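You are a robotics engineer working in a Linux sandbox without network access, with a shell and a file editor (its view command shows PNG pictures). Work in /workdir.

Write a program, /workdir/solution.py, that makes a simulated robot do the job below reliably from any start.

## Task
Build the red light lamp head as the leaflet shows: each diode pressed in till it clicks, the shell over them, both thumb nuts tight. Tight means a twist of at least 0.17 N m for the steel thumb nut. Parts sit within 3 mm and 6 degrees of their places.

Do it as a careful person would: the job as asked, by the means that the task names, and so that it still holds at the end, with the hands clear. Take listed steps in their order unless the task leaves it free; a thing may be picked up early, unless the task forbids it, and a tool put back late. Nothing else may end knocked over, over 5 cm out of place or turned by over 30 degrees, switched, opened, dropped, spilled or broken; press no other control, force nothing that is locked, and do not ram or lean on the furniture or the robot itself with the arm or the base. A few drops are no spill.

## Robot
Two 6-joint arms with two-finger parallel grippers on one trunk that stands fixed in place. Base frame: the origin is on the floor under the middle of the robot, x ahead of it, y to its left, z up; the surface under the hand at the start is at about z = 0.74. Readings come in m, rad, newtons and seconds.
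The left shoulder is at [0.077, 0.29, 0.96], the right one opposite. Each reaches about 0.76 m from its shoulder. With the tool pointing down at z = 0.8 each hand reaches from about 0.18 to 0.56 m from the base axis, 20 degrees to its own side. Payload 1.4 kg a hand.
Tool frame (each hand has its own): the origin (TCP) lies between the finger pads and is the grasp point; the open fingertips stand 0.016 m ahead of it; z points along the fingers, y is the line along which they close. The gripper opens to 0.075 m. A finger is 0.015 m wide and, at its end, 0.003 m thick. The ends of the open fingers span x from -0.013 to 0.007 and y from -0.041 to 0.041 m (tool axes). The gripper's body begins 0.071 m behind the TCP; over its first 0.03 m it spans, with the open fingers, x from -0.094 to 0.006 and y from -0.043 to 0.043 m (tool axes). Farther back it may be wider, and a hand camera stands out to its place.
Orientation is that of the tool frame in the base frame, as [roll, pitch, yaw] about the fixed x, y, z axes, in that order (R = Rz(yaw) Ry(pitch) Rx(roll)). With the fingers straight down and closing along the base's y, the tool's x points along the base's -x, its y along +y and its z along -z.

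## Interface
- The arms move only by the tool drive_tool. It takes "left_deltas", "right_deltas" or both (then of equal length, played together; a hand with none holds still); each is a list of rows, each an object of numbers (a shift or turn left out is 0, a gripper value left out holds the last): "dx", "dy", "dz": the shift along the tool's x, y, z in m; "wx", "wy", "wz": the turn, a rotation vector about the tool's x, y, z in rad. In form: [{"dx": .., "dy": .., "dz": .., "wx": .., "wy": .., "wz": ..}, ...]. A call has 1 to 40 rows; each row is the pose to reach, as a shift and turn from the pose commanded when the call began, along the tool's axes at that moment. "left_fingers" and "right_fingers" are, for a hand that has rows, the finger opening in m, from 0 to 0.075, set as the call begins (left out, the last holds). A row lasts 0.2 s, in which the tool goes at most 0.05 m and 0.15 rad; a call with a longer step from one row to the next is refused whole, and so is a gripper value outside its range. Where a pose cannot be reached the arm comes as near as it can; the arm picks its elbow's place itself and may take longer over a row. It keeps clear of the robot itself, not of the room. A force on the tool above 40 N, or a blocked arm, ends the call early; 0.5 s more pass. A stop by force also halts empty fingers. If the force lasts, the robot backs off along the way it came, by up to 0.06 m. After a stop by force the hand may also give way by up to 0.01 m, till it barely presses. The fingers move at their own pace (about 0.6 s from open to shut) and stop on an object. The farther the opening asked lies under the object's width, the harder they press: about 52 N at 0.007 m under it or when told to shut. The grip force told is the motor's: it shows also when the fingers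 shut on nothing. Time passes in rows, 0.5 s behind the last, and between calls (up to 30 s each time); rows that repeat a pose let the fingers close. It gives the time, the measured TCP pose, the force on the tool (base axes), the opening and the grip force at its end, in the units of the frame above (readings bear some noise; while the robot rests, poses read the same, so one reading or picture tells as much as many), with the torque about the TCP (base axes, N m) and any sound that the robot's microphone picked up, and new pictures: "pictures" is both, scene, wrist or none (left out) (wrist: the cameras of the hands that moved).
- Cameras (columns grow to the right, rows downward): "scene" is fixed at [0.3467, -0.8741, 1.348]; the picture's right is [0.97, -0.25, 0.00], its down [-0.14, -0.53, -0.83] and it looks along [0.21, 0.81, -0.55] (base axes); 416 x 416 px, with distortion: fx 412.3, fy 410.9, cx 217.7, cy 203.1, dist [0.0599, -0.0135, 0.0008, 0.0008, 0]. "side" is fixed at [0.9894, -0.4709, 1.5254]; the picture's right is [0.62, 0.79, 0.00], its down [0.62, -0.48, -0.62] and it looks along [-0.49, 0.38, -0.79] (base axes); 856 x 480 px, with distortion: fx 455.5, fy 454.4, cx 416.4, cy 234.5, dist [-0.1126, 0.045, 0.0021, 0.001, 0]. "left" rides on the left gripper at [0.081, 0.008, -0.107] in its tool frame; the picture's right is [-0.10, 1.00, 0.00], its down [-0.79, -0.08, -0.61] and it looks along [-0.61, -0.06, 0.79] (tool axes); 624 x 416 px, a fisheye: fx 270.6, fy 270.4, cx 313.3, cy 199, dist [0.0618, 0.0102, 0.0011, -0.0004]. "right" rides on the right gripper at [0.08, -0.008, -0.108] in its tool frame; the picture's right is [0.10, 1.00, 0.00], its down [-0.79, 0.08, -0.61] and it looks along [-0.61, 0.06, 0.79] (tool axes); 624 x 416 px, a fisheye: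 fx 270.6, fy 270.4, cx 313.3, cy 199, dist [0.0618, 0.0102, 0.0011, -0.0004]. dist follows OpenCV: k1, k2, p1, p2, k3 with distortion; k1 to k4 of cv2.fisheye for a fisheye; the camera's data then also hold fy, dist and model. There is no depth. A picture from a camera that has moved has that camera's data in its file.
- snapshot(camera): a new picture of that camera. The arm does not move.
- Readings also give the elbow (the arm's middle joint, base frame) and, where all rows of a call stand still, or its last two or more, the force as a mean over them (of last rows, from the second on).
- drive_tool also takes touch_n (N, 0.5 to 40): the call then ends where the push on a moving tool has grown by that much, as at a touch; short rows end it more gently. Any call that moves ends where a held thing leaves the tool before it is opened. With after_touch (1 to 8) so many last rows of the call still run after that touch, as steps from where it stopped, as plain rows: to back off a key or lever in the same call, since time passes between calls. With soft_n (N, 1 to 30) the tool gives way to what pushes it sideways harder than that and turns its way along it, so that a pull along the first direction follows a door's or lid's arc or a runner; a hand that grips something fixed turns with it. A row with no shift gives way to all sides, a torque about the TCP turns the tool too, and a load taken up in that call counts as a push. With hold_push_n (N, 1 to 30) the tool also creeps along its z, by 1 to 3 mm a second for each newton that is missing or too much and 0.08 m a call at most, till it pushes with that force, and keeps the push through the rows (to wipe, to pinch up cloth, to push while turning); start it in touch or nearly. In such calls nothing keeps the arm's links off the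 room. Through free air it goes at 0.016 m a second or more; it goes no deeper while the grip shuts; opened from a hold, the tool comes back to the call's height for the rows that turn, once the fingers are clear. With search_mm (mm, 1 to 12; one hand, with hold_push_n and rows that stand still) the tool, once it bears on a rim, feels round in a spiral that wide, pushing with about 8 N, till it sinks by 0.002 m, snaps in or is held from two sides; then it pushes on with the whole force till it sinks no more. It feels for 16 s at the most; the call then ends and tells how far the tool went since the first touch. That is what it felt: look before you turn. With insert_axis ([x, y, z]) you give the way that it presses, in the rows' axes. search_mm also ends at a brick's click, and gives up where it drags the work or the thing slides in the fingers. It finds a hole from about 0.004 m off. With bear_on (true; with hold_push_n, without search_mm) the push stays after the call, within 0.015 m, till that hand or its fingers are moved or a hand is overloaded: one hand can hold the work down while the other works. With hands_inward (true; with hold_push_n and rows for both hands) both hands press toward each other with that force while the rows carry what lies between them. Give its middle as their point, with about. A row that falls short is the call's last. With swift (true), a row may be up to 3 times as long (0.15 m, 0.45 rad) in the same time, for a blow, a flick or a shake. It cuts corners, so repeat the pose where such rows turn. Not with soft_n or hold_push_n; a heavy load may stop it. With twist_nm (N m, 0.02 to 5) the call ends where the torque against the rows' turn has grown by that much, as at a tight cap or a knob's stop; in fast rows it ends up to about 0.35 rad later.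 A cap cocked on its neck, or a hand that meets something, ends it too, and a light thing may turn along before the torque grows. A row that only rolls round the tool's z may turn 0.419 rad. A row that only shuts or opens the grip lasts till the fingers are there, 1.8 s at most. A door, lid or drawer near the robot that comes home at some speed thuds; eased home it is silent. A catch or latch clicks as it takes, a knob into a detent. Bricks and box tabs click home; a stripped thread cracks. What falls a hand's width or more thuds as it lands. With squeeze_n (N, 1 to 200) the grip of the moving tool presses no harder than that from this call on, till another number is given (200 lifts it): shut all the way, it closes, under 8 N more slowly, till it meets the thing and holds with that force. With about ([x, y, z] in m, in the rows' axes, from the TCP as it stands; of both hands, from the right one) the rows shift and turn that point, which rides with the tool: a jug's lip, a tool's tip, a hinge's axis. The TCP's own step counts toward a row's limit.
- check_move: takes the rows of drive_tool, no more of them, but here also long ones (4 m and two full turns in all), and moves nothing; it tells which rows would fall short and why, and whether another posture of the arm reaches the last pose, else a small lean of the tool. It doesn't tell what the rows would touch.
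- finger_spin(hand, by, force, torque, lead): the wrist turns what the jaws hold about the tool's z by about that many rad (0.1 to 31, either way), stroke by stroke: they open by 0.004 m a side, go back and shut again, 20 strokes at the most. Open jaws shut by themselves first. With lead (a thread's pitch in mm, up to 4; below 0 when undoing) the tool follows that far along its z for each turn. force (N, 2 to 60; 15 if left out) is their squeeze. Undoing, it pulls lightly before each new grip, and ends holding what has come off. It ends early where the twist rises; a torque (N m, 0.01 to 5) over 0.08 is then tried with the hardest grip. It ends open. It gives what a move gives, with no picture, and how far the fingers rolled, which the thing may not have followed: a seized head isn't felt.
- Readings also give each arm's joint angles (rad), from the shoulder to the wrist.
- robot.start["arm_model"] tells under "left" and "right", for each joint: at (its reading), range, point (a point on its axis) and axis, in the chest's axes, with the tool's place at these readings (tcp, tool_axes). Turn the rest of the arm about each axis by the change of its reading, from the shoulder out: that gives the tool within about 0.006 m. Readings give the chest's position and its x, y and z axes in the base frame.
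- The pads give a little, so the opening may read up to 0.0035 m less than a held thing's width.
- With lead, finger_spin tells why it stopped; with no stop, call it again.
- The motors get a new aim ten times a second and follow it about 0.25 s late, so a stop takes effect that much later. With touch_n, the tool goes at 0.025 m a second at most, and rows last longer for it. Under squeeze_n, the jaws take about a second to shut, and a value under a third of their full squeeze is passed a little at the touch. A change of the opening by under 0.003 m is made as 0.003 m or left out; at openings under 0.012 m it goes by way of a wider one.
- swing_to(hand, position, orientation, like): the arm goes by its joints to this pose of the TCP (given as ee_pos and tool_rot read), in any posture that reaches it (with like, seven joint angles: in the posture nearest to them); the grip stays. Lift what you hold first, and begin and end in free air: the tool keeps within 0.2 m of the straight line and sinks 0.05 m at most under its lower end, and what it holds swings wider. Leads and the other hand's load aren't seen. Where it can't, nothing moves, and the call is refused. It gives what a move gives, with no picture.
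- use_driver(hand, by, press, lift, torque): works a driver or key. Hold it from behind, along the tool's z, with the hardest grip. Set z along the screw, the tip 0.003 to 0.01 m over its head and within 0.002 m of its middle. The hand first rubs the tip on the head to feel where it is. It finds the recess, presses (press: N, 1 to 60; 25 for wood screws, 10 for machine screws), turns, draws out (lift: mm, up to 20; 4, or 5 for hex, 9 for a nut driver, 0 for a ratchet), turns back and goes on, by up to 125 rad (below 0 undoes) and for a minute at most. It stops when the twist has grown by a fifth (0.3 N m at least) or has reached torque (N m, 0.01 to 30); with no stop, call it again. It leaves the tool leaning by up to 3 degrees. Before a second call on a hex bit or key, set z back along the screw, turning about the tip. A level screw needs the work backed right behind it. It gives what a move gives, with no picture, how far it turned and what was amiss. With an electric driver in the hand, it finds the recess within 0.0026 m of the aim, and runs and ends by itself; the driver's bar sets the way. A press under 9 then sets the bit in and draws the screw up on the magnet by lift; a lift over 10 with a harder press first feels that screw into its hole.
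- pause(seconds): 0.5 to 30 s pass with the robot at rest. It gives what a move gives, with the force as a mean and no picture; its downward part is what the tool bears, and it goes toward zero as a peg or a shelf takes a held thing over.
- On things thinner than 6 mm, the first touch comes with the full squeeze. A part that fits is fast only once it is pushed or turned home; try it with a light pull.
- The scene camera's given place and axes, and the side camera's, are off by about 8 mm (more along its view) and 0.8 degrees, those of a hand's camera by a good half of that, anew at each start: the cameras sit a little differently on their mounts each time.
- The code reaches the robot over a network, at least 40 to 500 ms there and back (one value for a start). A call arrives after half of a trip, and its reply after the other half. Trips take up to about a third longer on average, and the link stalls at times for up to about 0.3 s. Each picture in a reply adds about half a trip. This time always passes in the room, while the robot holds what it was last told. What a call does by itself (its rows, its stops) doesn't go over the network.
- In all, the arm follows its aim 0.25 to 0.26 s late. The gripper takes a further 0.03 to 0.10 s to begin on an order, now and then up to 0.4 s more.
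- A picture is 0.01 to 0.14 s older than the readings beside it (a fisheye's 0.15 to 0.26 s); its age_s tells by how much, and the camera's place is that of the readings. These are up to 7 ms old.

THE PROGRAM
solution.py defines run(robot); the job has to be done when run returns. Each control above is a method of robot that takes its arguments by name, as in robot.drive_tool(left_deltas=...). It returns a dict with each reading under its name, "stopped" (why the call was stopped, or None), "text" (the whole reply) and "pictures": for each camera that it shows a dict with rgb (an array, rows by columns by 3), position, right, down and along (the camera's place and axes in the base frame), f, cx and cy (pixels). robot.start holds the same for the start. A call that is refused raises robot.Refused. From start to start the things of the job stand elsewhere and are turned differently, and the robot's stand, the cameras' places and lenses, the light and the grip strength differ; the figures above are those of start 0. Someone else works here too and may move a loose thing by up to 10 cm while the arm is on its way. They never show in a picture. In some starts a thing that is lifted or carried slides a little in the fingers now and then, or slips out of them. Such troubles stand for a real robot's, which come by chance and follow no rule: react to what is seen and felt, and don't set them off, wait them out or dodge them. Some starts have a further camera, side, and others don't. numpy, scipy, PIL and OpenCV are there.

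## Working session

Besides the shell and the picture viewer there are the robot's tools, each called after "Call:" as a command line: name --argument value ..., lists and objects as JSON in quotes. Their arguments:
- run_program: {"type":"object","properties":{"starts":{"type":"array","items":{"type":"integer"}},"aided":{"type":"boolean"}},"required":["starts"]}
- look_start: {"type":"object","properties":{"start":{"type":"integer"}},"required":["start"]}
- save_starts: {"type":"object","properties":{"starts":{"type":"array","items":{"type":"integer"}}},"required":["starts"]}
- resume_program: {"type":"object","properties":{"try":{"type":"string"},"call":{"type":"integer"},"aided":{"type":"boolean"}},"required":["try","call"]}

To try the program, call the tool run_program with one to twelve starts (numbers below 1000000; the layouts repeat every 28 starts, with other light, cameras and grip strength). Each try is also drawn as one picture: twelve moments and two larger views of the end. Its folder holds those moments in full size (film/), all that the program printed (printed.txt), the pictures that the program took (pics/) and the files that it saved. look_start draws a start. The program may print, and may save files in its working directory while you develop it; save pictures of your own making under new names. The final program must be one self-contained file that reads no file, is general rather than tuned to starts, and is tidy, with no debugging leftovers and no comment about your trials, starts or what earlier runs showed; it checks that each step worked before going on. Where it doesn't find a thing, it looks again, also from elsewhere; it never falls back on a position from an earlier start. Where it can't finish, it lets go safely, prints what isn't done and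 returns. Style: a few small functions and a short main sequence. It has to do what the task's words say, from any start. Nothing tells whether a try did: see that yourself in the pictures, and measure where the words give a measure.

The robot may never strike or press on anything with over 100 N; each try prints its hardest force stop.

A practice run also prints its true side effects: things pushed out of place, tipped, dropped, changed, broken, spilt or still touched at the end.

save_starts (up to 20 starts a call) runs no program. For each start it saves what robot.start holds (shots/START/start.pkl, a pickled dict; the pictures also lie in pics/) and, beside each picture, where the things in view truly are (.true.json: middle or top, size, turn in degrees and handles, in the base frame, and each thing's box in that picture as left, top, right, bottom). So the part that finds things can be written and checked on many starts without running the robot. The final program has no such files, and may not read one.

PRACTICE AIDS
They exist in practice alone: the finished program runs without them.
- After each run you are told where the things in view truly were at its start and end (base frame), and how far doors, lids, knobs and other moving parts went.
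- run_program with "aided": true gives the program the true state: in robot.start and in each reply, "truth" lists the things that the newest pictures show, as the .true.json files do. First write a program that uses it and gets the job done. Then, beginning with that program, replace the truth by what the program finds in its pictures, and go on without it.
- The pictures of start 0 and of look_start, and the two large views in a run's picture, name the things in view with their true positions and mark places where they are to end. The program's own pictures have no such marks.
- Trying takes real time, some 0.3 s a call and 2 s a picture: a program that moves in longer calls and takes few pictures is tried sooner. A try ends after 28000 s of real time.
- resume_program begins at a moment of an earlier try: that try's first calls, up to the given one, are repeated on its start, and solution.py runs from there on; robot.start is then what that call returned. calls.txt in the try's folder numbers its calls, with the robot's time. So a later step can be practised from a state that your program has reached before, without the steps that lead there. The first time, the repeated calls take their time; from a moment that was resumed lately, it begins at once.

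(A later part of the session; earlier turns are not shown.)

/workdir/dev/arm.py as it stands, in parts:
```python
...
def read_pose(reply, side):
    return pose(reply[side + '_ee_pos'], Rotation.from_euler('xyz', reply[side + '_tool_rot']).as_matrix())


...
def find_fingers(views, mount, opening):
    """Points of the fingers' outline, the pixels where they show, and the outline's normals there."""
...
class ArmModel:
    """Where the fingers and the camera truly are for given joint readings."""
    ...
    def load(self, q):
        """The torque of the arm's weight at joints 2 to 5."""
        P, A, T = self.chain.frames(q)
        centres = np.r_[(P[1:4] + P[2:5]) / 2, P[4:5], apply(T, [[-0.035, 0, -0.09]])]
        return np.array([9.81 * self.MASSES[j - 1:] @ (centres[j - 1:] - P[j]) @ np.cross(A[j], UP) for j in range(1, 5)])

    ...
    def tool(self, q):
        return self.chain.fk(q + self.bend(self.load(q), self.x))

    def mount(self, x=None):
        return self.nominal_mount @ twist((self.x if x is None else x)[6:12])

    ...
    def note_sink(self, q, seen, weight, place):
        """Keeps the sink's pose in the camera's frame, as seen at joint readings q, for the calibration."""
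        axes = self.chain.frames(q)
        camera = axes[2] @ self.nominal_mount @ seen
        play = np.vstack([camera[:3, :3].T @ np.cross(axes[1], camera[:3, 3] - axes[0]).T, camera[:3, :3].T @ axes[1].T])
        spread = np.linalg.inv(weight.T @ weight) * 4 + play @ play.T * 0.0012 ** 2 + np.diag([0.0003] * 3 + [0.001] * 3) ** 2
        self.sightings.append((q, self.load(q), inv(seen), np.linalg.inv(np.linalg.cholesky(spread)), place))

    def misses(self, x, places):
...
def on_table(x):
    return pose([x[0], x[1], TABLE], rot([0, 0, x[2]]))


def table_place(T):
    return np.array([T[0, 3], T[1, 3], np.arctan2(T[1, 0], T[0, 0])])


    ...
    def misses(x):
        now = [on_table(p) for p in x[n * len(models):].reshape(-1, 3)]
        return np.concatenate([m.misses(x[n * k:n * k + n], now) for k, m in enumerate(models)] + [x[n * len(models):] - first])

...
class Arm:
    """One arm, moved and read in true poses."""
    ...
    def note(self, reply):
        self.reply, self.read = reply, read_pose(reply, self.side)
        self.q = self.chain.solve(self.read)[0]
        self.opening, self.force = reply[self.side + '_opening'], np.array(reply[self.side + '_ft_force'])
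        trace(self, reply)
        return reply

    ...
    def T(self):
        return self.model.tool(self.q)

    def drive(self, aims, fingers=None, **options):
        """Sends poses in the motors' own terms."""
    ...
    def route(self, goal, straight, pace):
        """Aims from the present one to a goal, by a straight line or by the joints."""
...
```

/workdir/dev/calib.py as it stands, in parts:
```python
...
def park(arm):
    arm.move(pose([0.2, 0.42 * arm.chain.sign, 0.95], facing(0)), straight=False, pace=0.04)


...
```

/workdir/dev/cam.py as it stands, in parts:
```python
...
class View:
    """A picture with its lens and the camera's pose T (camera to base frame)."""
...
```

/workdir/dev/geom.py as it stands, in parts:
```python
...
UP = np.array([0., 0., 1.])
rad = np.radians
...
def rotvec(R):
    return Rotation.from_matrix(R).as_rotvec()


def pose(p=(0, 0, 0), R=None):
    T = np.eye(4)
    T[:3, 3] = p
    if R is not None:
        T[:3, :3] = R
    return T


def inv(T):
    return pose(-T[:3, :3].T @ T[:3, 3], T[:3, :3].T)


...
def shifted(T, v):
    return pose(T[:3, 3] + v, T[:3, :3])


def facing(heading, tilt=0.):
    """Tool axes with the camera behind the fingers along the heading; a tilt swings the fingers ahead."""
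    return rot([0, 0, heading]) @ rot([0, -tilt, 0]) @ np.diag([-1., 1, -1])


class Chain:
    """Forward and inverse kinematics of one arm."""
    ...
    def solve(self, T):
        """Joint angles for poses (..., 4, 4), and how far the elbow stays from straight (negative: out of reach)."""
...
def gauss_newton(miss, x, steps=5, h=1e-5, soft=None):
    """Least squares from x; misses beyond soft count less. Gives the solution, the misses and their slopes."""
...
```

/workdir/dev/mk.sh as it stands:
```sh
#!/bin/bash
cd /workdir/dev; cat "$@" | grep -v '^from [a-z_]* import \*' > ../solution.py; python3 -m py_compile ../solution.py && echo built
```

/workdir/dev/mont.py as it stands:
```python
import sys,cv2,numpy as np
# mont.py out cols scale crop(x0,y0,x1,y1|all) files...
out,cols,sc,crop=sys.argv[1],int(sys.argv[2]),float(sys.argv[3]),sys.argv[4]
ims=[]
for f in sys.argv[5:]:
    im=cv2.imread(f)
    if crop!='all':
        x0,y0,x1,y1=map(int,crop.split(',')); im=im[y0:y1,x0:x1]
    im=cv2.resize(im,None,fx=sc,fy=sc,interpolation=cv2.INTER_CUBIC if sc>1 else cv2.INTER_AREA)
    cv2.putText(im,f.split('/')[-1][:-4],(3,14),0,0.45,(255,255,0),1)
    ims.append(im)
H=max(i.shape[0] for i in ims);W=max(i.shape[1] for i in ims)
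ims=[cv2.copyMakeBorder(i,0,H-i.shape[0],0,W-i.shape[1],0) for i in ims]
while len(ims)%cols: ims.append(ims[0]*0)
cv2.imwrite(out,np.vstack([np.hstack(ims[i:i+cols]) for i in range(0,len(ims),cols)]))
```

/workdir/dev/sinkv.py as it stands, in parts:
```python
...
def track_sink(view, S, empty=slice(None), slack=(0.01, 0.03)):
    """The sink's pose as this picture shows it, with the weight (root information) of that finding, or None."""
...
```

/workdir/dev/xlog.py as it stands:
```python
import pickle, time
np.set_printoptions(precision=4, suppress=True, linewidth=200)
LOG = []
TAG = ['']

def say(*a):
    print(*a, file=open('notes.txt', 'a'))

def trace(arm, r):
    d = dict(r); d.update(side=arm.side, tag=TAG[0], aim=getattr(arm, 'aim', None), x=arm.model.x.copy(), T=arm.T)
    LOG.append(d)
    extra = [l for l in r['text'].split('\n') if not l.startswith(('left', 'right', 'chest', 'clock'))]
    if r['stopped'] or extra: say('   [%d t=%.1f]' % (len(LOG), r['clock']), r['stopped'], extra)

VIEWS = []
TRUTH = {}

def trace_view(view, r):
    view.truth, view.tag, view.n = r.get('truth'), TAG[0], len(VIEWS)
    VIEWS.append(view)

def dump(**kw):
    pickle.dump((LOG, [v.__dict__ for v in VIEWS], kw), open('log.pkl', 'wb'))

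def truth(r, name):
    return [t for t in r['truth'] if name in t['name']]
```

Call:
run_program --starts '[0,1]' --aided true

```text
start 0: the program ran to its end; ended at 160 s after 94 calls; force stops 0; side effects: none; picture: runs/008_start0/film.png
truly, at the start (base frame, m): lamp heat sink middle [0.477, -0.133, 0.767], turned 15.0 degrees; lamp shell middle [0.55, -0.342, 0.751], turned 0.0 degrees; red diode middle [0.416, 0.026, 0.748], turned -159.0 degrees; black diode middle [0.539, -0.003, 0.756], turned 38.0 degrees; black diode middle [0.451, 0.103, 0.752], turned -85.0 degrees; red diode middle [0.46, 0.14, 0.748], turned 74.0 degrees; red diode middle [0.571, 0.13, 0.748], turned -66.0 degrees; black diode middle [0.468, -0.004, 0.756], turned -147.0 degrees; black diode middle [0.614, 0.027, 0.759], turned -90.0 degrees; red diode middle [0.614, 0.073, 0.759], turned -90.0 degrees; steel thumb nut middle [0.587, -0.412, 0.751], turned 17.0 degrees; steel thumb nut middle [0.485, -0.262, 0.747], turned -152.0 degrees; diode tray middle [0.545, 0.05, 0.746], turned -90.0 degrees; shell tray middle [0.55, -0.37, 0.746], turned -90.0 degrees
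truly, at the end (base frame, m): lamp heat sink middle [0.477, -0.133, 0.767], turned 15.0 degrees; lamp shell middle [0.55, -0.342, 0.751], turned 0.0 degrees; red diode middle [0.416, 0.026, 0.748], turned -159.0 degrees; black diode middle [0.539, -0.003, 0.756], turned 38.0 degrees; black diode middle [0.451, 0.103, 0.752], turned -85.0 degrees; red diode middle [0.46, 0.14, 0.748], turned 74.0 degrees; red diode middle [0.571, 0.13, 0.748], turned -66.0 degrees; black diode middle [0.468, -0.004, 0.756], turned -147.0 degrees; black diode middle [0.614, 0.027, 0.759], turned -90.0 degrees; red diode middle [0.614, 0.073, 0.759], turned -90.0 degrees; steel thumb nut middle [0.587, -0.412, 0.751], turned 17.0 degrees; steel thumb nut middle [0.485, -0.262, 0.747], turned -152.0 degrees; diode tray middle [0.545, 0.05, 0.746], turned -90.0 degrees; shell tray middle [0.55, -0.37, 0.746], turned -90.0 degrees; leaflet middle [0.805, -0.282, 0.873], turned -83.0 degrees
sink err [-4.2117  2.3604  0.5488] 8 8 rms 0.83 0.74 57.070571184158325

start 1: the program ran to its end; ended at 160 s after 92 calls; force stops 0; side effects: none; picture: runs/008_start1/film.png
truly, at the start (base frame, m): lamp heat sink middle [0.516, -0.133, 0.767], turned -31.0 degrees; lamp shell middle [0.547, -0.343, 0.751], turned 1.0 degrees; red diode middle [0.569, -0.002, 0.756], turned -95.0 degrees; black diode middle [0.509, 0.105, 0.755], turned -121.0 degrees; black diode middle [0.569, 0.103, 0.756], turned -39.0 degrees; red diode middle [0.473, -0.003, 0.756], turned 177.0 degrees; red diode middle [0.448, 0.102, 0.755], turned 128.0 degrees; black diode middle [0.526, -0.004, 0.752], turned -88.0 degrees; black diode middle [0.614, 0.027, 0.759], turned -90.0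 degrees; red diode middle [0.614, 0.073, 0.759], turned -90.0 degrees; steel thumb nut middle [0.508, -0.417, 0.751], turned -89.0 degrees; steel thumb nut middle [0.588, -0.416, 0.751], turned -89.0 degrees; diode tray middle [0.545, 0.05, 0.746], turned -90.0 degrees; shell tray middle [0.548, -0.371, 0.746], turned -89.0 degrees
truly, at the end (base frame, m): lamp heat sink middle [0.516, -0.133, 0.767], turned -31.0 degrees; lamp shell middle [0.547, -0.343, 0.751], turned 1.0 degrees; red diode middle [0.569, -0.002, 0.756], turned -95.0 degrees; black diode middle [0.509, 0.105, 0.755], turned -121.0 degrees; black diode middle [0.569, 0.103, 0.756], turned -39.0 degrees; red diode middle [0.473, -0.003, 0.756], turned 177.0 degrees; red diode middle [0.448, 0.102, 0.755], turned 128.0 degrees; black diode middle [0.526, -0.004, 0.752], turned -88.0 degrees; black diode middle [0.614, 0.027, 0.759], turned -90.0 degrees; red diode middle [0.614, 0.073, 0.759], turned -90.0 degrees; steel thumb nut middle [0.508, -0.417, 0.751], turned -89.0 degrees; steel thumb nut middle [0.588, -0.416, 0.751], turned -89.0 degrees; diode tray middle [0.545, 0.05, 0.746], turned -90.0 degrees; leaflet middle [0.801, -0.205, 0.873], turned -88.0 degrees; shell tray middle [0.548, -0.371, 0.746], turned -89.0 degrees
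sink err [ 6.0253 11.5694  1.2978] 8 8 rms 0.52 1.42 53.966256618499756
```

```bash
cd /workdir && cat runs/008_start0/notes.txt; cat runs/008_start1/notes.txt; ls runs/008_start0 runs/008_start0/pics | head -60; python3 dev/mont.py v/m.png 3 1 all $(ls runs/008_start0/pics/*left.png | tail -9)
```

```text
3 [1.0825 1.2842 1.9035 0.948  1.3444]
3 [2.4938 1.3986 0.6872 0.3032 0.3816]
3 [2.4539 0.949  0.9534 1.0356 0.4681]
3 [2.695  0.6405 0.3854 1.7441 1.5892]
3 [1.1571 1.3071 1.1369 1.7241 1.5668]
3 [1.1579 2.7466 1.6096 1.088  2.1143]
3 [1.3344 2.1107 3.5763 3.2598 3.6975]
3 [1.5314 2.9593 2.6607 0.9118 2.8048]
3 [1.9714 1.6798 3.1204 0.5442 0.4561]
3 [1.3197 1.5591 1.9252 3.5554 3.5963]
3 [1.7383 2.3462 0.5634 0.4899 0.647 ]
3 [1.8234 0.4775 0.279  0.2686 0.2686]
3 [0.4326 0.4326 1.3548 0.6939 0.464 ]
3 [0.5991 1.0455 1.0455 0.3807 1.4559]
3 [2.2591 2.1179 1.1703 0.5053 0.6031]
3 [0.463  2.7748 0.5502 1.889  0.3182]
3 [0.9907 1.6298 1.4268 1.4186 1.8006]
3 [1.5371 3.2755 0.9669 1.5884 2.3057]
3 [0.546  0.6402 1.8308 0.6232 0.5588]
3 [1.5579 1.3674 0.1305 0.1305 0.1305]
runs/008_start0:
calls.txt
film
film.png
log.pkl
notes.txt
pics
printed.txt
solution.py

runs/008_start0/pics:
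000_left.json
000_left.png
000_right.json
000_right.png
000_scene.json
000_scene.png
000_side.json
000_side.png
004_right.json
004_right.png
006_right.json
006_right.png
009_right.json
009_right.png
011_right.json
011_right.png
014_right.json
014_right.png
016_right.json
016_right.png
019_right.json
019_right.png
021_right.json
021_right.png
026_left.json
026_left.png
028_left.json
028_left.png
031_left.json
031_left.png
033_left.json
033_left.png
036_left.json
036_left.png
038_left.json
038_left.png
041_left.json
041_left.png
043_left.json
043_left.png
050_left.json
050_left.png
057_left.json
057_left.png
064_left.json
064_left.png
071_left.json
071_left.png
078_left.json
```

View /workdir/v/m.png

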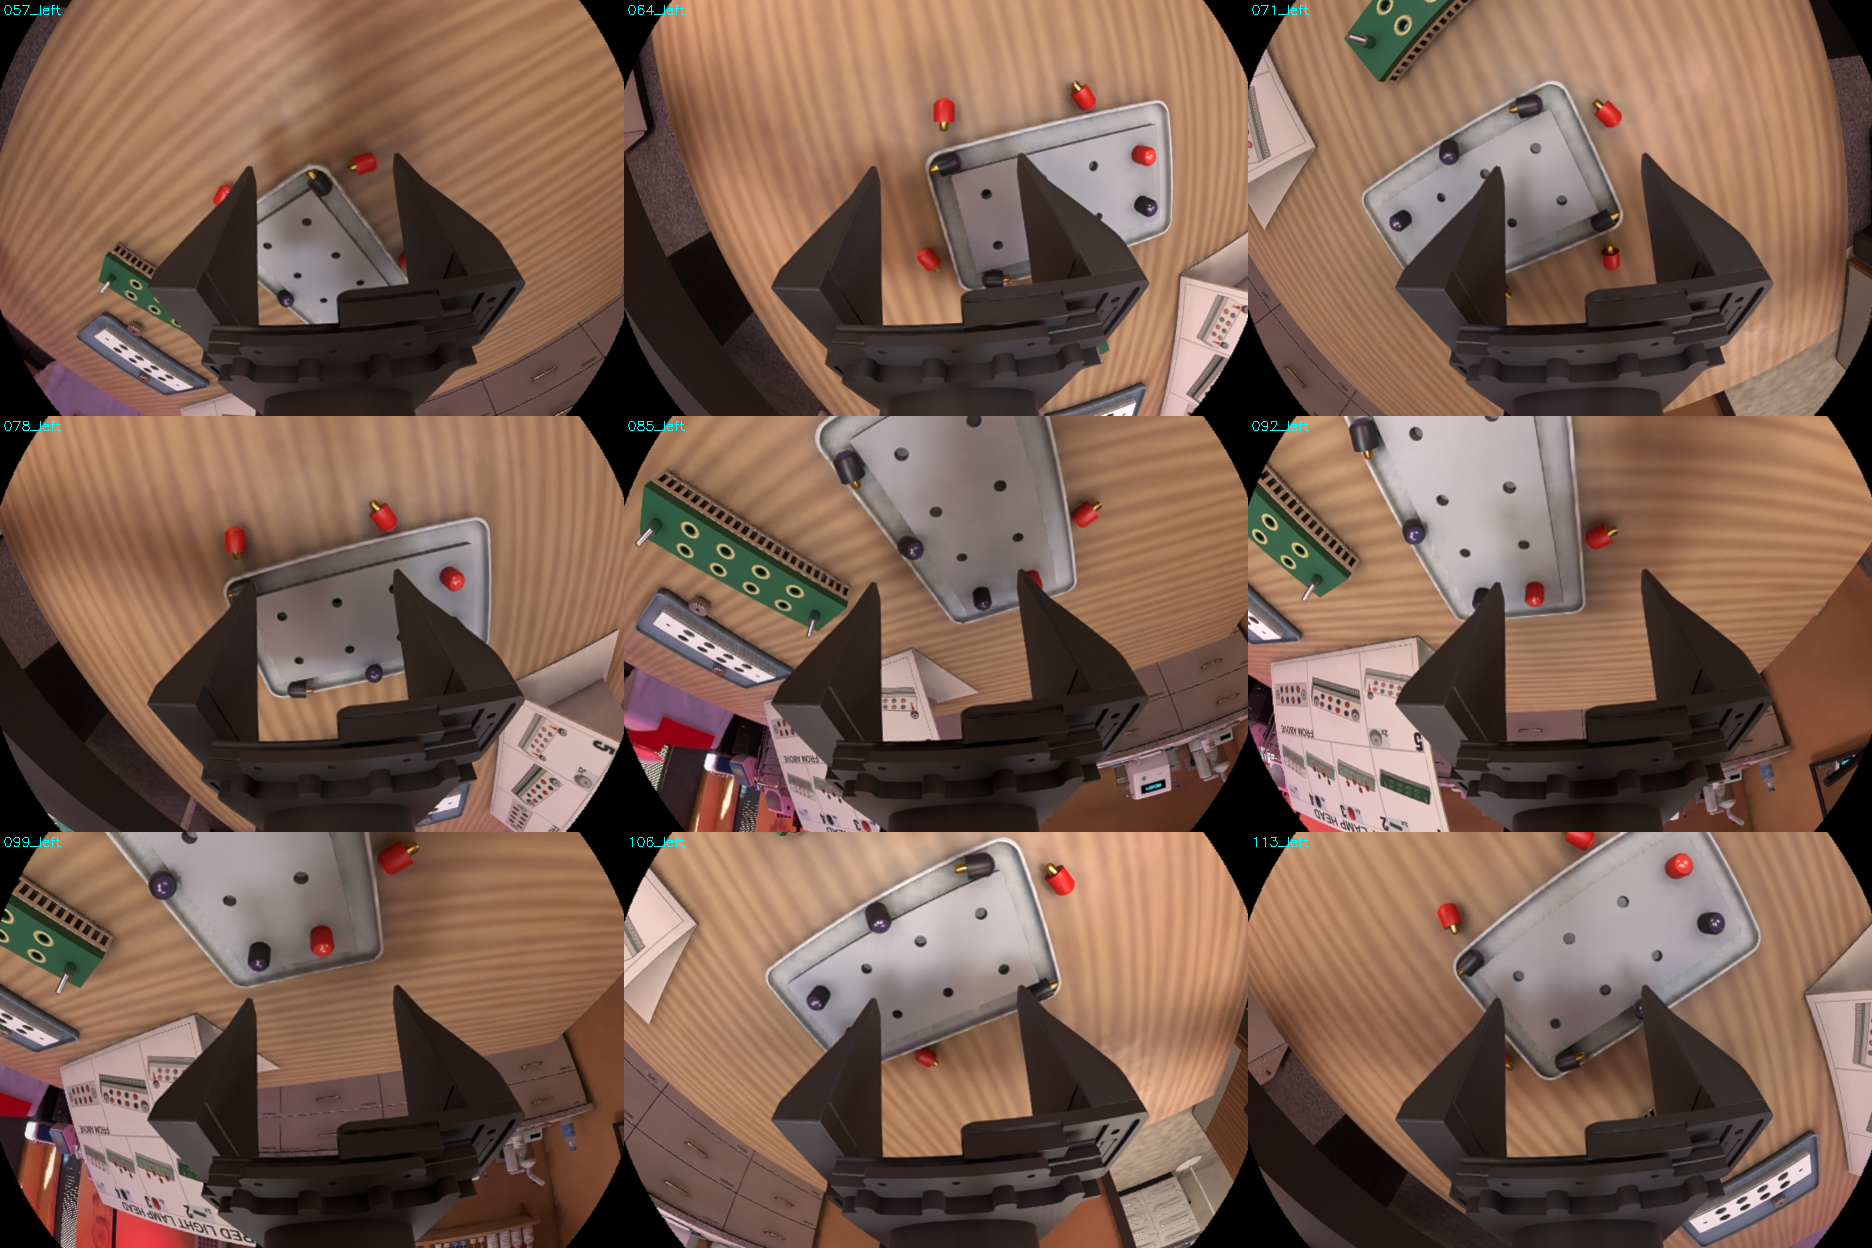

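```bash
cd /workdir/dev && cat > a8.py <<'E'
import pickle,sys
from arm import *
np.set_printoptions(precision=2, suppress=True, linewidth=200)
LOG,V,kw=pickle.load(open('../runs/008_start0/log.pkl','rb'))
ch=Chain(LOG[0],'left')
prev=None
for d in LOG:
    if d['side']!='left' or d['aim'] is None: continue
    q=ch.solve(read_pose(d,'left'))[0]; a=ch.solve(d['aim'])[0]
    if prev is not None:
        print(d['tag'][:3],'daim',(a-prev[1])*1e3,'dq',(q-prev[0])*1e3,'aim-q',(a-q)*1e3, d['left_ft_force'])
    prev=(q,a)
E
python3 a8.py | sed 's/  */ /g'
```

```text
cal daim [ 1155.05 1230.98 -1441.98 200.43 -644.23 -1079.93] dq [ 1147.1 1208.16 -1404.68 180.45 -639.02 -1086.61] aim-q [ 2.64 13.75 -31.5 15.51 -6.75 0.77] [-1.4, 1.7, -1.2]
cal daim [ 671.72 -140.15 585.55 -369.93 1292.33 397.15] dq [ 675.37 -120.48 545.8 -349.74 1283.31 400.88] aim-q [-1.02 -5.93 8.25 -4.67 2.27 -2.96] [1.3, -2.9, -0.7]
cal daim [ -580.64 -503.39 674.07 -915.93 -1150.27 557.91] dq [ -584.93 -508.35 677.09 -908.91 -1149.79 545.63] aim-q [ 3.28 -0.96 5.23 -11.69 1.8 9.33] [0.5, -0.3, -0.1]
cal daim [ -81.68 458.44 -804.06 321.38 206.65 445.49] dq [ -73.88 458.75 -800.55 308.62 210.46 457.05] aim-q [-4.53 -1.28 1.72 1.07 -2.01 -2.23] [2.0, -1.1, 0.7]
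cal daim [ 385.34 -195.73 457.57 -211.1 861.09 835.95] dq [ 383.44 -195.7 465.47 -212.96 862.79 833.01] aim-q [-2.63 -1.32 -6.18 2.93 -3.71 0.71] [1.3, -2.0, 0.2]
cal daim [ 138.05 426.1 -899.06 575.86 149.79 572.62] dq [ 135.29 438.09 -932.65 586.76 144.05 568.37] aim-q [ 0.13 -13.31 27.41 -7.97 2.03 4.96] [-1.4, 3.6, -0.9]
cal daim [-355.36 -410.93 637.27 141.41 -585.66 468.65] dq [-356.81 -420.73 668.9 125.2 -580.87 470.92] aim-q [ 1.59 -3.51 -4.22 8.24 -2.76 2.69] [-0.3, -0.4, -0.9]
cal daim [-429.99 352.13 -257.25 -28.76 -981.82 304.84] dq [-424.5 348.52 -263.22 -28.21 -982.38 312.5 ] aim-q [-3.9 0.1 1.74 7.69 -2.2 -4.97] [-1.1, -0.8, 0.2]
sur daim [ 248.44 154.42 -448.5 524.56 749.79 -1370.69] dq [ 244.6 151.18 -439.93 525.08 742.53 -1372.81] aim-q [-0.06 3.34 -6.82 7.17 5.06 -2.85] [1.0, -0.4, -0.4]
sur daim [-0.05 2.67 -5.46 5.73 4.05 -2.28] dq [ 0.22 8.83 -22.34 17.16 9.28 -6.16] aim-q [-0.33 -2.81 10.06 -4.27 -0.17 1.03] [-1.6, 1.1, -0.3]
sur daim [-0.23 -4.39 12.42 -8. -3.38 2.65] dq [ 0.63 -3.68 18.99 -10.24 -1.19 2.24] aim-q [-1.19 -3.52 3.49 -2.02 -2.35 1.43] [0.0, 0.6, 0.0]
sur daim [-0.73 -1.45 -2.77 0.19 -2.42 0.85] dq [-2.65 -0.15 -8.89 3.37 -3.46 -0.17] aim-q [ 0.74 -4.82 9.61 -5.2 -1.31 2.45] [-3.5, 1.8, -0.4]
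sur daim [ 1.39 -1.33 4.34 -2.5 0.35 0.98] dq [ 0.89 -0.92 8.81 -2.65 -1.02 0.51] aim-q [ 1.23 -5.23 5.14 -5.05 0.06 2.93] [1.7, -0.1, -0.3]
sur daim [-105.46 -239.03 460.32 -193.93 106.28 -623. ] dq [-101.14 -241.28 468.92 -203.18 106.13 -617.37] aim-q [-3.09 -2.98 -3.46 4.2 0.21 -2.71] [2.7, -1.3, -0.5]
sur daim [-2.47 -2.38 -2.77 3.36 0.17 -2.17] dq [ -3.12 -0.27 -10.2 4.55 -1.11 -2.15] aim-q [-2.43 -5.09 3.98 3.01 1.49 -2.72] [-1.3, -0.2, 0.0]
sur daim [ 0.03 -2.16 5.4 -0.28 1.06 -0.44] dq [-2.24 -1.33 5.49 1.89 -0.71 0.81] aim-q [-0.17 -5.92 3.88 0.85 3.26 -3.97] [0.7, -0.4, -0.4]
sur daim [ 1.82 -1.1 1. -1.79 1.62 -1.09] dq [ 1.44 -1.42 0.41 -1.05 0.94 -0.57] aim-q [ 0.21 -5.61 4.48 0.11 3.94 -4.49] [0.4, -0.1, 0.0]
sur daim [ 0.67 0.03 0.68 -0.95 0.87 -0.63] dq [ 0.48 -0.1 -0.22 0.32 -0.06 0.47] aim-q [ 0.4 -5.48 5.38 -1.16 4.87 -5.6 ] [0.6, -0.9, -0.7]
sur daim [ 203.28 32.47 26.51 -63.5 293.51 -988.87] dq [ 204.94 28.66 38.44 -70.22 298.54 -992.47] aim-q [-1.25 -1.66 -6.56 5.55 -0.16 -2. ] [-1.8, 2.3, 0.5]
sur daim [-1. -1.33 -5.24 4.44 -0.12 -1.6 ] dq [ -0.97 -0.76 -11.7 7.99 -2.14 -0.19] aim-q [-1.29 -2.23 -0.1 2.01 1.86 -3.41] [-0.6, 0.7, 0.3]
sur daim [-0.23 -0.72 4.12 -1.95 1.58 -1.45] dq [-0.19 -0.48 7.45 -2.86 2.28 -1.02] aim-q [-1.33 -2.48 -3.44 2.92 1.16 -3.84] [-1.4, -0.1, -0.3]
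sur daim [-0.07 -0.34 -1.85 0.34 -0.24 -0.63] dq [-1.08 -1.88 -4.27 0.42 -1.52 -1.62] aim-q [-0.32 -0.93 -1.02 2.84 2.43 -2.85] [-1.2, 1.2, 0.2]
sur daim [0.79 1.17 1.57 0. 0.97 0.66] dq [ 0.32 1.3 2.49 0.68 -0.13 0.59] aim-q [ 0.16 -1.07 -1.94 2.16 3.54 -2.78] [0.3, -1.0, 0.6]
sur daim [-300.94 -134.47 250.27 -290.23 -661.64 2643.17] dq [-300.31 -134.41 254.85 -293.91 -655.07 2634.97] aim-q [-0.47 -1.13 -6.52 5.84 -3.04 5.42] [-0.3, 0.3, -1.5]
sur daim [-0.37 -0.9 -5.22 4.67 -2.43 4.33] dq [-1.02 -1.52 -2.64 -0.25 -4.67 7.4 ] aim-q [ 0.18 -0.51 -9.09 10.76 -0.8 2.35] [-0.1, 0.3, -0.3]
sur daim [ 0.44 0.32 -3.1 4.87 1.31 -1.58] dq [-0.59 -0.8 -1.63 4.79 -0.05 -1.39] aim-q [ 1.22 0.61 -10.56 10.84 0.56 2.16] [-0.6, -0.9, -0.1]
sur daim [ 0.92 0.96 -1.8 1.04 1.35 -0.47] dq [ 0.18 0.03 -4.91 0.22 -0.04 -0.05] aim-q [ 1.96 1.54 -7.45 11.66 1.95 1.74] [-0.4, 0.1, 0.4]
sur daim [ 0.77 0.93 2.13 0.86 1.38 -0.43] dq [ 2.52 1.16 -4.46 6.65 5.23 3.72] aim-q [ 0.21 1.31 -0.85 5.88 -1.89 -2.41] [0.0, 0.3, 0.5]
sur daim [ 163.82 358.2 -737.74 439.43 514.12 -2799.08] dq [ 162.45 348.63 -714.25 426.87 510.31 -2801.96] aim-q [ 1.58 10.87 -24.35 18.44 1.91 0.47] [3.1, -1.8, -0.7]
sur daim [ 1.27 8.7 -16. 14.75 1.53 0.38] dq [ 3.92 23.33 -43.16 34.13 6.49 1.73] aim-q [-1.07 -3.76 2.82 -0.94 -3.04 -0.89] [-3.5, 1.7, 0.9]
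sur daim [ -1.87 -9.97 15.05 -12.55 -3.66 -1.01] dq [-3.31 -3.78 -0.8 -6.07 -5.66 -0.65] aim-q [ 0.36 -9.94 18.67 -7.43 -1.04 -1.25] [1.2, -0.6, 0.4]
sur daim [ 0.77 -6.94 15.69 -7.7 0.87 -0.49] dq [ 1.54 2.63 3.52 2.07 -0.9 0.73] aim-q [ -0.4 -19.51 30.84 -17.2 0.74 -2.48] [0.5, -0.6, -1.2]
sur daim [-0.46 -9.04 12.87 -9.36 1.59 -1.08] dq [ -0.13 -16.99 29.83 -17.36 -0.48 -0.75] aim-q [ -0.72 -11.56 13.88 -9.19 2.81 -2.8 ] [1.3, -1.4, 0.6]
sur daim [ -1.98 -42.51 34.85 -308.97 -120.08 1385.38] dq [ -2.29 -45.7 36.43 -311.8 -115.41 1377.49] aim-q [-0.42 -8.37 12.31 -6.37 -1.87 5.09] [-1.9, 1.0, 0.7]
sur daim [-0.34 -6.7 9.85 -5.1 -1.49 4.08] dq [-0.13 -6.91 18.73 -9.37 -2.77 8.59] aim-q [-0.62 -8.16 3.42 -2.09 -0.59 0.58] [2.2, -1.2, -0.6]
sur daim [-0.23 -1.17 -5.14 2.4 0.73 -2.8 ] dq [ 0.15 -5.43 -4.61 1.17 1.57 -0.34] aim-q [-1. -3.9 2.9 -0.87 -1.43 -1.88] [2.4, -2.8, -0.2]
sur daim [-0.35 3.17 -1.45 1.46 -0.53 -2.53] dq [-0.36 -0.29 6.55 -0.22 -0.44 -0.97] aim-q [-0.99 -0.43 -5.1 0.82 -1.52 -3.44] [0.5, -2.5, -0.6]
sur daim [-0.06 3.41 -6.69 1.64 -0.18 -1.75] dq [-0.77 0.66 -7.67 -2.06 0.29 -1.22] aim-q [-0.28 2.32 -4.12 4.52 -1.99 -3.97] [-2.3, 0.6, 0.7]
sur daim [-148.99 -61.11 123.1 -44.01 51.23 196.31] dq [-146.72 -59.23 122.4 -42.24 50.74 193.19] aim-q [-2.55 0.43 -3.41 2.75 -1.49 -0.86] [1.4, -0.1, -0.2]
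sur daim [-2.04 0.35 -2.73 2.2 -1.19 -0.69] dq [ -3.06 6.93 -21.69 12.08 -1.47 -1.29] aim-q [-1.53 -6.16 15.55 -7.13 -1.21 -0.25] [-1.9, 1.7, -0.1]
sur daim [ 0.4 -5.2 14.62 -7.47 -0.02 0.35] dq [ 0.05 -6.35 28.89 -12.83 0.02 -0.8 ] aim-q [-1.18 -5. 1.28 -1.77 -1.25 0.89] [1.7, 0.0, -0.9]
sur daim [ 0.36 -0.12 -8.49 2.8 -0.03 0.99] dq [ 0.09 1.97 -25.19 9.93 -1.09 -0.41] aim-q [-0.9 -7.09 17.99 -8.9 -0.19 2.29] [-1.2, 1.0, -0.1]
sur daim [ 0.29 -1.69 11.67 -5.15 0.84 1.32] dq [ 1.37 -12.35 44.38 -23.07 1.04 1.33] aim-q [ -1.98 3.57 -14.71 9.02 -0.39 2.27] [2.5, -2.5, 0.4]
sur daim [ 29.2 142.72 -252.43 -74.6 1.27 -157.32] dq [ 28.99 166.83 -310.74 -39.38 0.95 -151.78] aim-q [ -1.77 -20.54 43.6 -26.2 -0.07 -3.27] [-3.7, 1.3, 0.1]
sur daim [ -1.42 -16. 16. -16. -0.06 -2.62] dq [ -1.39 -37.34 71.04 -51.51 -1.62 -0.52] aim-q [ -1.8 0.8 -11.45 9.31 1.49 -5.37] [1.3, -1.6, 0.3]
sur daim [ -0.31 13.44 -16. 16. 1.24 -2.2 ] dq [ -1.1 8.69 -19.15 17.32 2.4 -9.04] aim-q [-1.01 5.54 -8.3 7.99 0.33 1.47] [-0.5, 1.0, -0.2]
sur daim [ 0.57 6.49 -6.64 6.39 -0.68 5.03] dq [ 0.76 25.92 -45.9 30.43 1.57 7.96] aim-q [ -1.19 -13.89 30.96 -16.04 -1.92 -1.46] [-1.9, 0.4, -0.2]
sur daim [ -0.03 -14.25 16. -16. -1.94 -1.34] dq [ 0.26 -16.43 25.47 -16.31 -0.41 -0.55] aim-q [ -1.48 -11.72 21.49 -15.73 -3.45 -2.24] [2.8, -1.3, -0.5]
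sur daim [ 25.01 -105.18 203.02 342.44 -94.78 1441.9 ] dq [ 24.35 -105.04 207.93 334.91 -93.15 1438.62] aim-q [ -0.81 -11.86 16.58 -8.2 -5.08 1.04] [0.9, -0.4, 1.0]
sur daim [-0.65 -9.49 13.27 -6.56 -4.06 0.83] dq [ 0.1 -21.52 36.53 -18.37 -4.76 0.35] aim-q [-1.56 0.18 -6.68 3.61 -4.38 1.52] [0.2, 1.0, -0.2]
sur daim [ -0.73 7.73 -15.96 8.13 -0.26 0.55] dq [ -1.22 5.5 -21.54 5.07 0.74 -1.13] aim-q [-1.07 2.41 -1.11 6.67 -5.38 3.21] [-1.3, 0.6, 0.0]
sur daim [ 0.25 3.33 1.27 4.08 -0.85 1.46] dq [ 0.9 9.13 -6.38 12.15 -0.75 7.77] aim-q [-1.72 -3.38 6.55 -1.41 -5.48 -3.1 ] [1.3, -0.2, 1.5]
sur daim [-0.47 -3.97 6.38 -5.64 -0.25 -4.76] dq [-1.94 3.04 -5.68 1.34 -5.21 -6.7 ] aim-q [ -0.26 -10.39 18.61 -8.39 -0.53 -1.16] [-3.9, 2.2, 0.1]
sur daim [ 268.59 119.36 -165.44 89.04 265.35 -3041.36] dq [ 267.13 119.3 -165.48 88.13 259.11 -3039.72] aim-q [ 1.21 -10.33 18.64 -7.48 5.71 -2.81] [-1.5, 1.3, -0.5]
sur daim [ 0.97 -8.26 14.91 -5.98 4.57 -2.25] dq [ 0.09 -1.46 7.01 0.04 5.86 -5.63] aim-q [ 2.09 -17.13 26.55 -13.5 4.43 0.58] [2.0, -1.6, 0.1]
sur daim [ 0.9 -7.09 9.31 -6.02 -0.11 2.26] dq [ -0.34 -17.36 32.44 -17.89 -0.48 0.95] aim-q [ 3.32 -6.86 3.41 -1.63 4.79 1.88] [2.9, -1.8, 0.8]
sur daim [ 1.17 6.79 -16. 8.29 0.27 1.49] dq [ 1.4 7.13 -31.13 14.26 0.73 -0.05] aim-q [ 3.09 -7.2 18.54 -7.6 4.33 3.42] [-1.1, 1.4, 0.2]
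sur daim [ 0.05 1.09 8.26 -3.12 -0.32 1.53] dq [ 1.96 -12.23 47.72 -23.03 0.89 1.96] aim-q [ 1.18 6.11 -20.93 12.31 3.12 2.99] [1.9, -1.2, -1.3]
```

```bash
cd /workdir/dev && cat > ld.py <<'E'
import pickle,sys
from arm import *
np.set_printoptions(precision=2, suppress=True, linewidth=200)
def load(run):
    LOG,V,kw=pickle.load(open('../runs/%s/log.pkl'%run,'rb'))
    views=[]
    for d in V:
        v=View.__new__(View); v.__dict__.update(d); views.append(v)
    return LOG,views,kw
E
cat > a9.py <<'E'
from ld import *
for run in ['008_start0','008_start1']:
    LOG,V,kw=load(run)
    st=LOG[0]
    t=[t for t in st['truth'] if 'sink' in t['name']][0]
    S0=on_table([*t['centre'][:2], rad(t['yaw'])])
    print(run,t)
    for side in ('left','right'):
        m=ArmModel(st,side); own=[v for v in V if v.side==side and v.tag=='cal']
        for v in own:
            v.T=m.tool(v.q)@m.mount()
            f=track_sink(v,S0)
            m.note_sink(v.q,inv(v.T)@f[0],f[1],0)
        m.fingers=find_fingers(own,m.nominal_mount,0.075)
        x,left,J=gauss_newton(lambda x:m.misses(x,[S0]),m.x,4,soft=3)
        print(side,'fixed: chi2',(left**2).sum().round(1),'n',len(left),x*1e3)
        y,left,J=gauss_newton(lambda x:m.misses(x[:16],[on_table(x[16:])]),np.r_[x,table_place(S0)],4,soft=3)
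        print(side,'free : chi2',(left**2).sum().round(1),y[:16]*1e3,(y[16:]-table_place(S0))*1e3, 'sd',np.sqrt(np.diag(np.linalg.inv(J.T@J)))[16:]*1e3)
        print(left[:48].reshape(8,6))
    print(np.array(kw['models'])*1e3)
E
python3 a9.py
```

```text
008_start0 {'name': 'lamp heat sink', 'centre': [0.477, -0.133, 0.767], 'size': [0.19, 0.056, 0.054], 'yaw': 15.0, 'tilt': 0, 'foot_top_z': [0.74, 0.794]}
left fixed: chi2 138.8 n 106 [-12.88  25.94 -11.49  27.27   7.78  -2.37  -4.05   6.28   4.31   9.3  -12.12   3.95  -0.59   1.23   4.9   -1.31]
left free : chi2 63.7 [ 0.    9.65  4.06 24.52  7.87  6.11 -5.13  6.06  4.27  7.53 -4.94  4.29 -0.08  1.55  4.8   3.69] [-7.5  -2.8   5.57] sd [13.1  12.32 30.12]
[[-0.18  0.03  0.6  -0.32 -0.74  0.35]
 [ 2.23  0.77 -1.04  0.45 -0.55 -1.17]
 [ 1.79  0.48 -0.62 -0.89 -0.51 -0.82]
 [-1.06 -0.17  0.96  0.33 -0.55 -0.13]
 [-0.49 -1.45 -1.48  0.8  -1.08 -1.78]
 [-0.15 -0.12 -0.66  1.34 -1.61  0.44]
 [ 0.19  0.53  0.73 -0.22 -0.46  1.87]
 [ 2.17 -0.56  0.21 -0.6   1.18  0.68]]
right fixed: chi2 75.7 n 106 [-12.94  24.63 -21.61  21.01 -18.43  -4.08   3.62   3.85   3.5   -0.99  10.36   1.66  -0.78   1.07   7.56  -5.08]
right free : chi2 54.1 [  0.     9.99 -12.87  18.44 -19.33  -2.29   3.92   3.67   3.47  -2.49   8.39   1.62  -0.25   2.12   7.34   8.37] [-5.    4.58  9.87] sd [ 5.18 12.37 30.1 ]
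[[-0.03 -0.96  0.67 -0.29  0.31 -0.74]
 [ 1.27 -1.01 -0.75 -0.88 -0.42 -0.14]
 [-0.23 -0.49  0.19  1.33 -0.01 -0.54]
 [ 0.57 -1.34 -0.92  1.52 -0.44  0.6 ]
 [ 1.23  1.77 -0.81  0.11 -0.02  0.73]
 [ 0.13  0.17 -0.17 -1.63 -0.95 -0.49]
 [-0.68  0.38  0.43  0.91 -0.57  0.11]
 [-0.88  1.88  0.17 -3.02  0.2   0.31]]
[[ -9.96   3.18   9.97  24.81   8.38   2.09  -4.91   6.08   4.24   7.57  -6.4    4.28   0.1    1.61   4.08   7.71]
 [ -4.56   8.45 -11.78  18.59 -18.56  -4.91   3.68   3.7    3.47  -2.22   9.99   1.59  -0.13   2.     7.17   7.81]]
008_start1 {'name': 'lamp heat sink', 'centre': [0.516, -0.133, 0.767], 'size': [0.19, 0.056, 0.054], 'yaw': -31.0, 'tilt': 0, 'foot_top_z': [0.74, 0.794]}
left fixed: chi2 49.9 n 106 [-10.31  21.09 -26.41  33.05   4.08  22.26  -1.32   1.53  -3.29  -7.19   4.23   2.42  -0.04   0.99   8.49   1.2 ]
left free : chi2 27.4 [-0.    4.92 -8.64 28.86  4.9  24.58 -1.64  1.21 -3.38 -9.61  6.29  2.49  0.26  1.53  7.55  9.13] [-6.81 -2.13 -6.18] sd [13.08 13.5  30.11]
[[ 0.61 -0.66  0.48 -0.08  0.25  0.06]
 [ 0.29  0.04 -0.51  1.   -0.9   0.04]
 [ 0.55  0.47  0.27 -1.03  0.16  0.33]
 [-0.67 -1.52 -0.69  0.5  -0.33 -0.24]
 [-0.43  0.39 -0.48 -0.41  0.18 -0.58]
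 [ 0.34  1.04  0.75  0.59  0.55 -0.19]
 [ 0.55  0.22  0.18  0.88  0.38  1.13]
 [ 0.39 -0.35 -0.53 -0.77 -0.45 -0.32]]
right fixed: chi2 301.2 n 106 [  6.37 -81.62  45.35 -62.8   -4.41 -39.63   6.98   5.23  -5.91  -6.36  -2.52   2.35   3.79   3.04   6.11  48.3 ]
right free : chi2 226.8 [  0.   -24.69   8.81 -59.49  -4.66 -37.22   6.46   5.34  -5.75  -5.22   0.69   3.05   1.17   2.01   5.53   6.49] [10.74 -0.07 -6.54] sd [ 5.08 14.01 30.2 ]
[[  1.02  -0.67   0.04  -0.32  -0.18  -0.73]
 [  6.88  -0.62 -10.65   0.32   4.26  -1.54]
 [ -0.13   0.21   0.29   0.63  -0.56   0.85]
 [ -0.     0.03   1.36   1.04  -0.26  -1.38]
 [ -0.93   0.14  -0.03  -2.14  -1.44   0.61]
 [  0.1   -0.87  -0.83  -0.91  -0.96   0.22]
 [ -0.21   0.18   0.3    0.52   0.08   0.66]
 [ -0.19   0.63  -0.02   0.15   0.12   0.6 ]]
[[-29.85   3.93  -8.11  28.44   5.32  23.75  -1.59   1.19  -3.19  -9.52   5.95   2.43   0.28   1.61   7.69   9.51]
 [ 25.   -27.43  10.81 -59.94  -4.98 -40.89   6.35   5.47  -5.6   -4.22   1.34   3.12   1.33   1.94   5.83   7.7 ]]
```

```bash
cd /workdir/dev && cat > x5.py <<'E'
def run(robot):
    L, R = Arm(robot, 'left'), Arm(robot, 'right')
    park(R)
    def rep(tag):
        say(tag, 'read-T0', (L.read[:3, 3] - T0[:3, 3]) * 1e3, 'read-aim', (L.read[:3, 3] - L.aim[:3, 3]) * 1e3, np.degrees(rotvec(L.read[:3, :3] @ L.aim[:3, :3].T)), L.force)
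    np.set_printoptions(precision=2)
    for T0 in (pose([0.33, 0.05, 0.83], facing(-0.5, 0)), pose([0.42, 0.0, 0.83], facing(-0.5, 0.8))):
        L.drive(L.route(T0, False, 0.04) + [T0]); rep('arrive')
        for k in range(3):
            L.drive([T0] * 2); rep('hold')
        L.note(robot.pause(seconds=2)); rep('pause')
        L.note(robot.pause(seconds=2)); rep('pause')
        for ax in range(3):
            for s in (0.5, 1, 1.5, 2, 3, 2, 1, 0):
                L.drive([shifted(T0, np.eye(3)[ax] * s / 1000)]); rep('step %d %.1f' % (ax, s))
        for n in (1, 3, 10, 1, 3, 10):
            L.drive([shifted(T0, UP * 0.03)] * 2); rep('up')
            L.drive([shifted(T0, UP * 0.03 * (1 - (k + 1) / n)) for k in range(n)]); rep('down in %d' % n)
    dump()
E
./mk.sh geom.py cam.py sinkv.py arm.py calib.py xlog.py x5.py
```

```text
built
```

Call:
run_program --starts '[0]' --aided true

```text
start 0: the program ran to its end; ended at 103 s after 85 calls; force stops 0; side effects: none; picture: runs/009_start0/film.png
truly, at the start (base frame, m): lamp heat sink middle [0.477, -0.133, 0.767], turned 15.0 degrees; lamp shell middle [0.55, -0.342, 0.751], turned 0.0 degrees; red diode middle [0.416, 0.026, 0.748], turned -159.0 degrees; black diode middle [0.539, -0.003, 0.756], turned 38.0 degrees; black diode middle [0.451, 0.103, 0.752], turned -85.0 degrees; red diode middle [0.46, 0.14, 0.748], turned 74.0 degrees; red diode middle [0.571, 0.13, 0.748], turned -66.0 degrees; black diode middle [0.468, -0.004, 0.756], turned -147.0 degrees; black diode middle [0.614, 0.027, 0.759], turned -90.0 degrees; red diode middle [0.614, 0.073, 0.759], turned -90.0 degrees; steel thumb nut middle [0.587, -0.412, 0.751], turned 17.0 degrees; steel thumb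 nut middle [0.485, -0.262, 0.747], turned -152.0 degrees; diode tray middle [0.545, 0.05, 0.746], turned -90.0 degrees; shell tray middle [0.55, -0.37, 0.746], turned -90.0 degrees
truly, at the end (base frame, m): lamp heat sink middle [0.477, -0.133, 0.767], turned 15.0 degrees; lamp shell middle [0.55, -0.342, 0.751], turned 0.0 degrees; red diode middle [0.416, 0.026, 0.748], turned -159.0 degrees; black diode middle [0.539, -0.003, 0.756], turned 38.0 degrees; black diode middle [0.451, 0.103, 0.752], turned -85.0 degrees; red diode middle [0.46, 0.14, 0.748], turned 74.0 degrees; red diode middle [0.571, 0.13, 0.748], turned -66.0 degrees; black diode middle [0.468, -0.004, 0.756], turned -147.0 degrees; black diode middle [0.614, 0.027, 0.759], turned -90.0 degrees; red diode middle [0.614, 0.073, 0.759], turned -90.0 degrees; steel thumb nut middle [0.587, -0.412, 0.751], turned 17.0 degrees; steel thumb nut middle [0.485, -0.262, 0.747], turned -152.0 degrees; diode tray middle [0.545, 0.05, 0.746], turned -90.0 degrees; shell tray middle [0.55, -0.37, 0.746], turned -90.0 degrees
```

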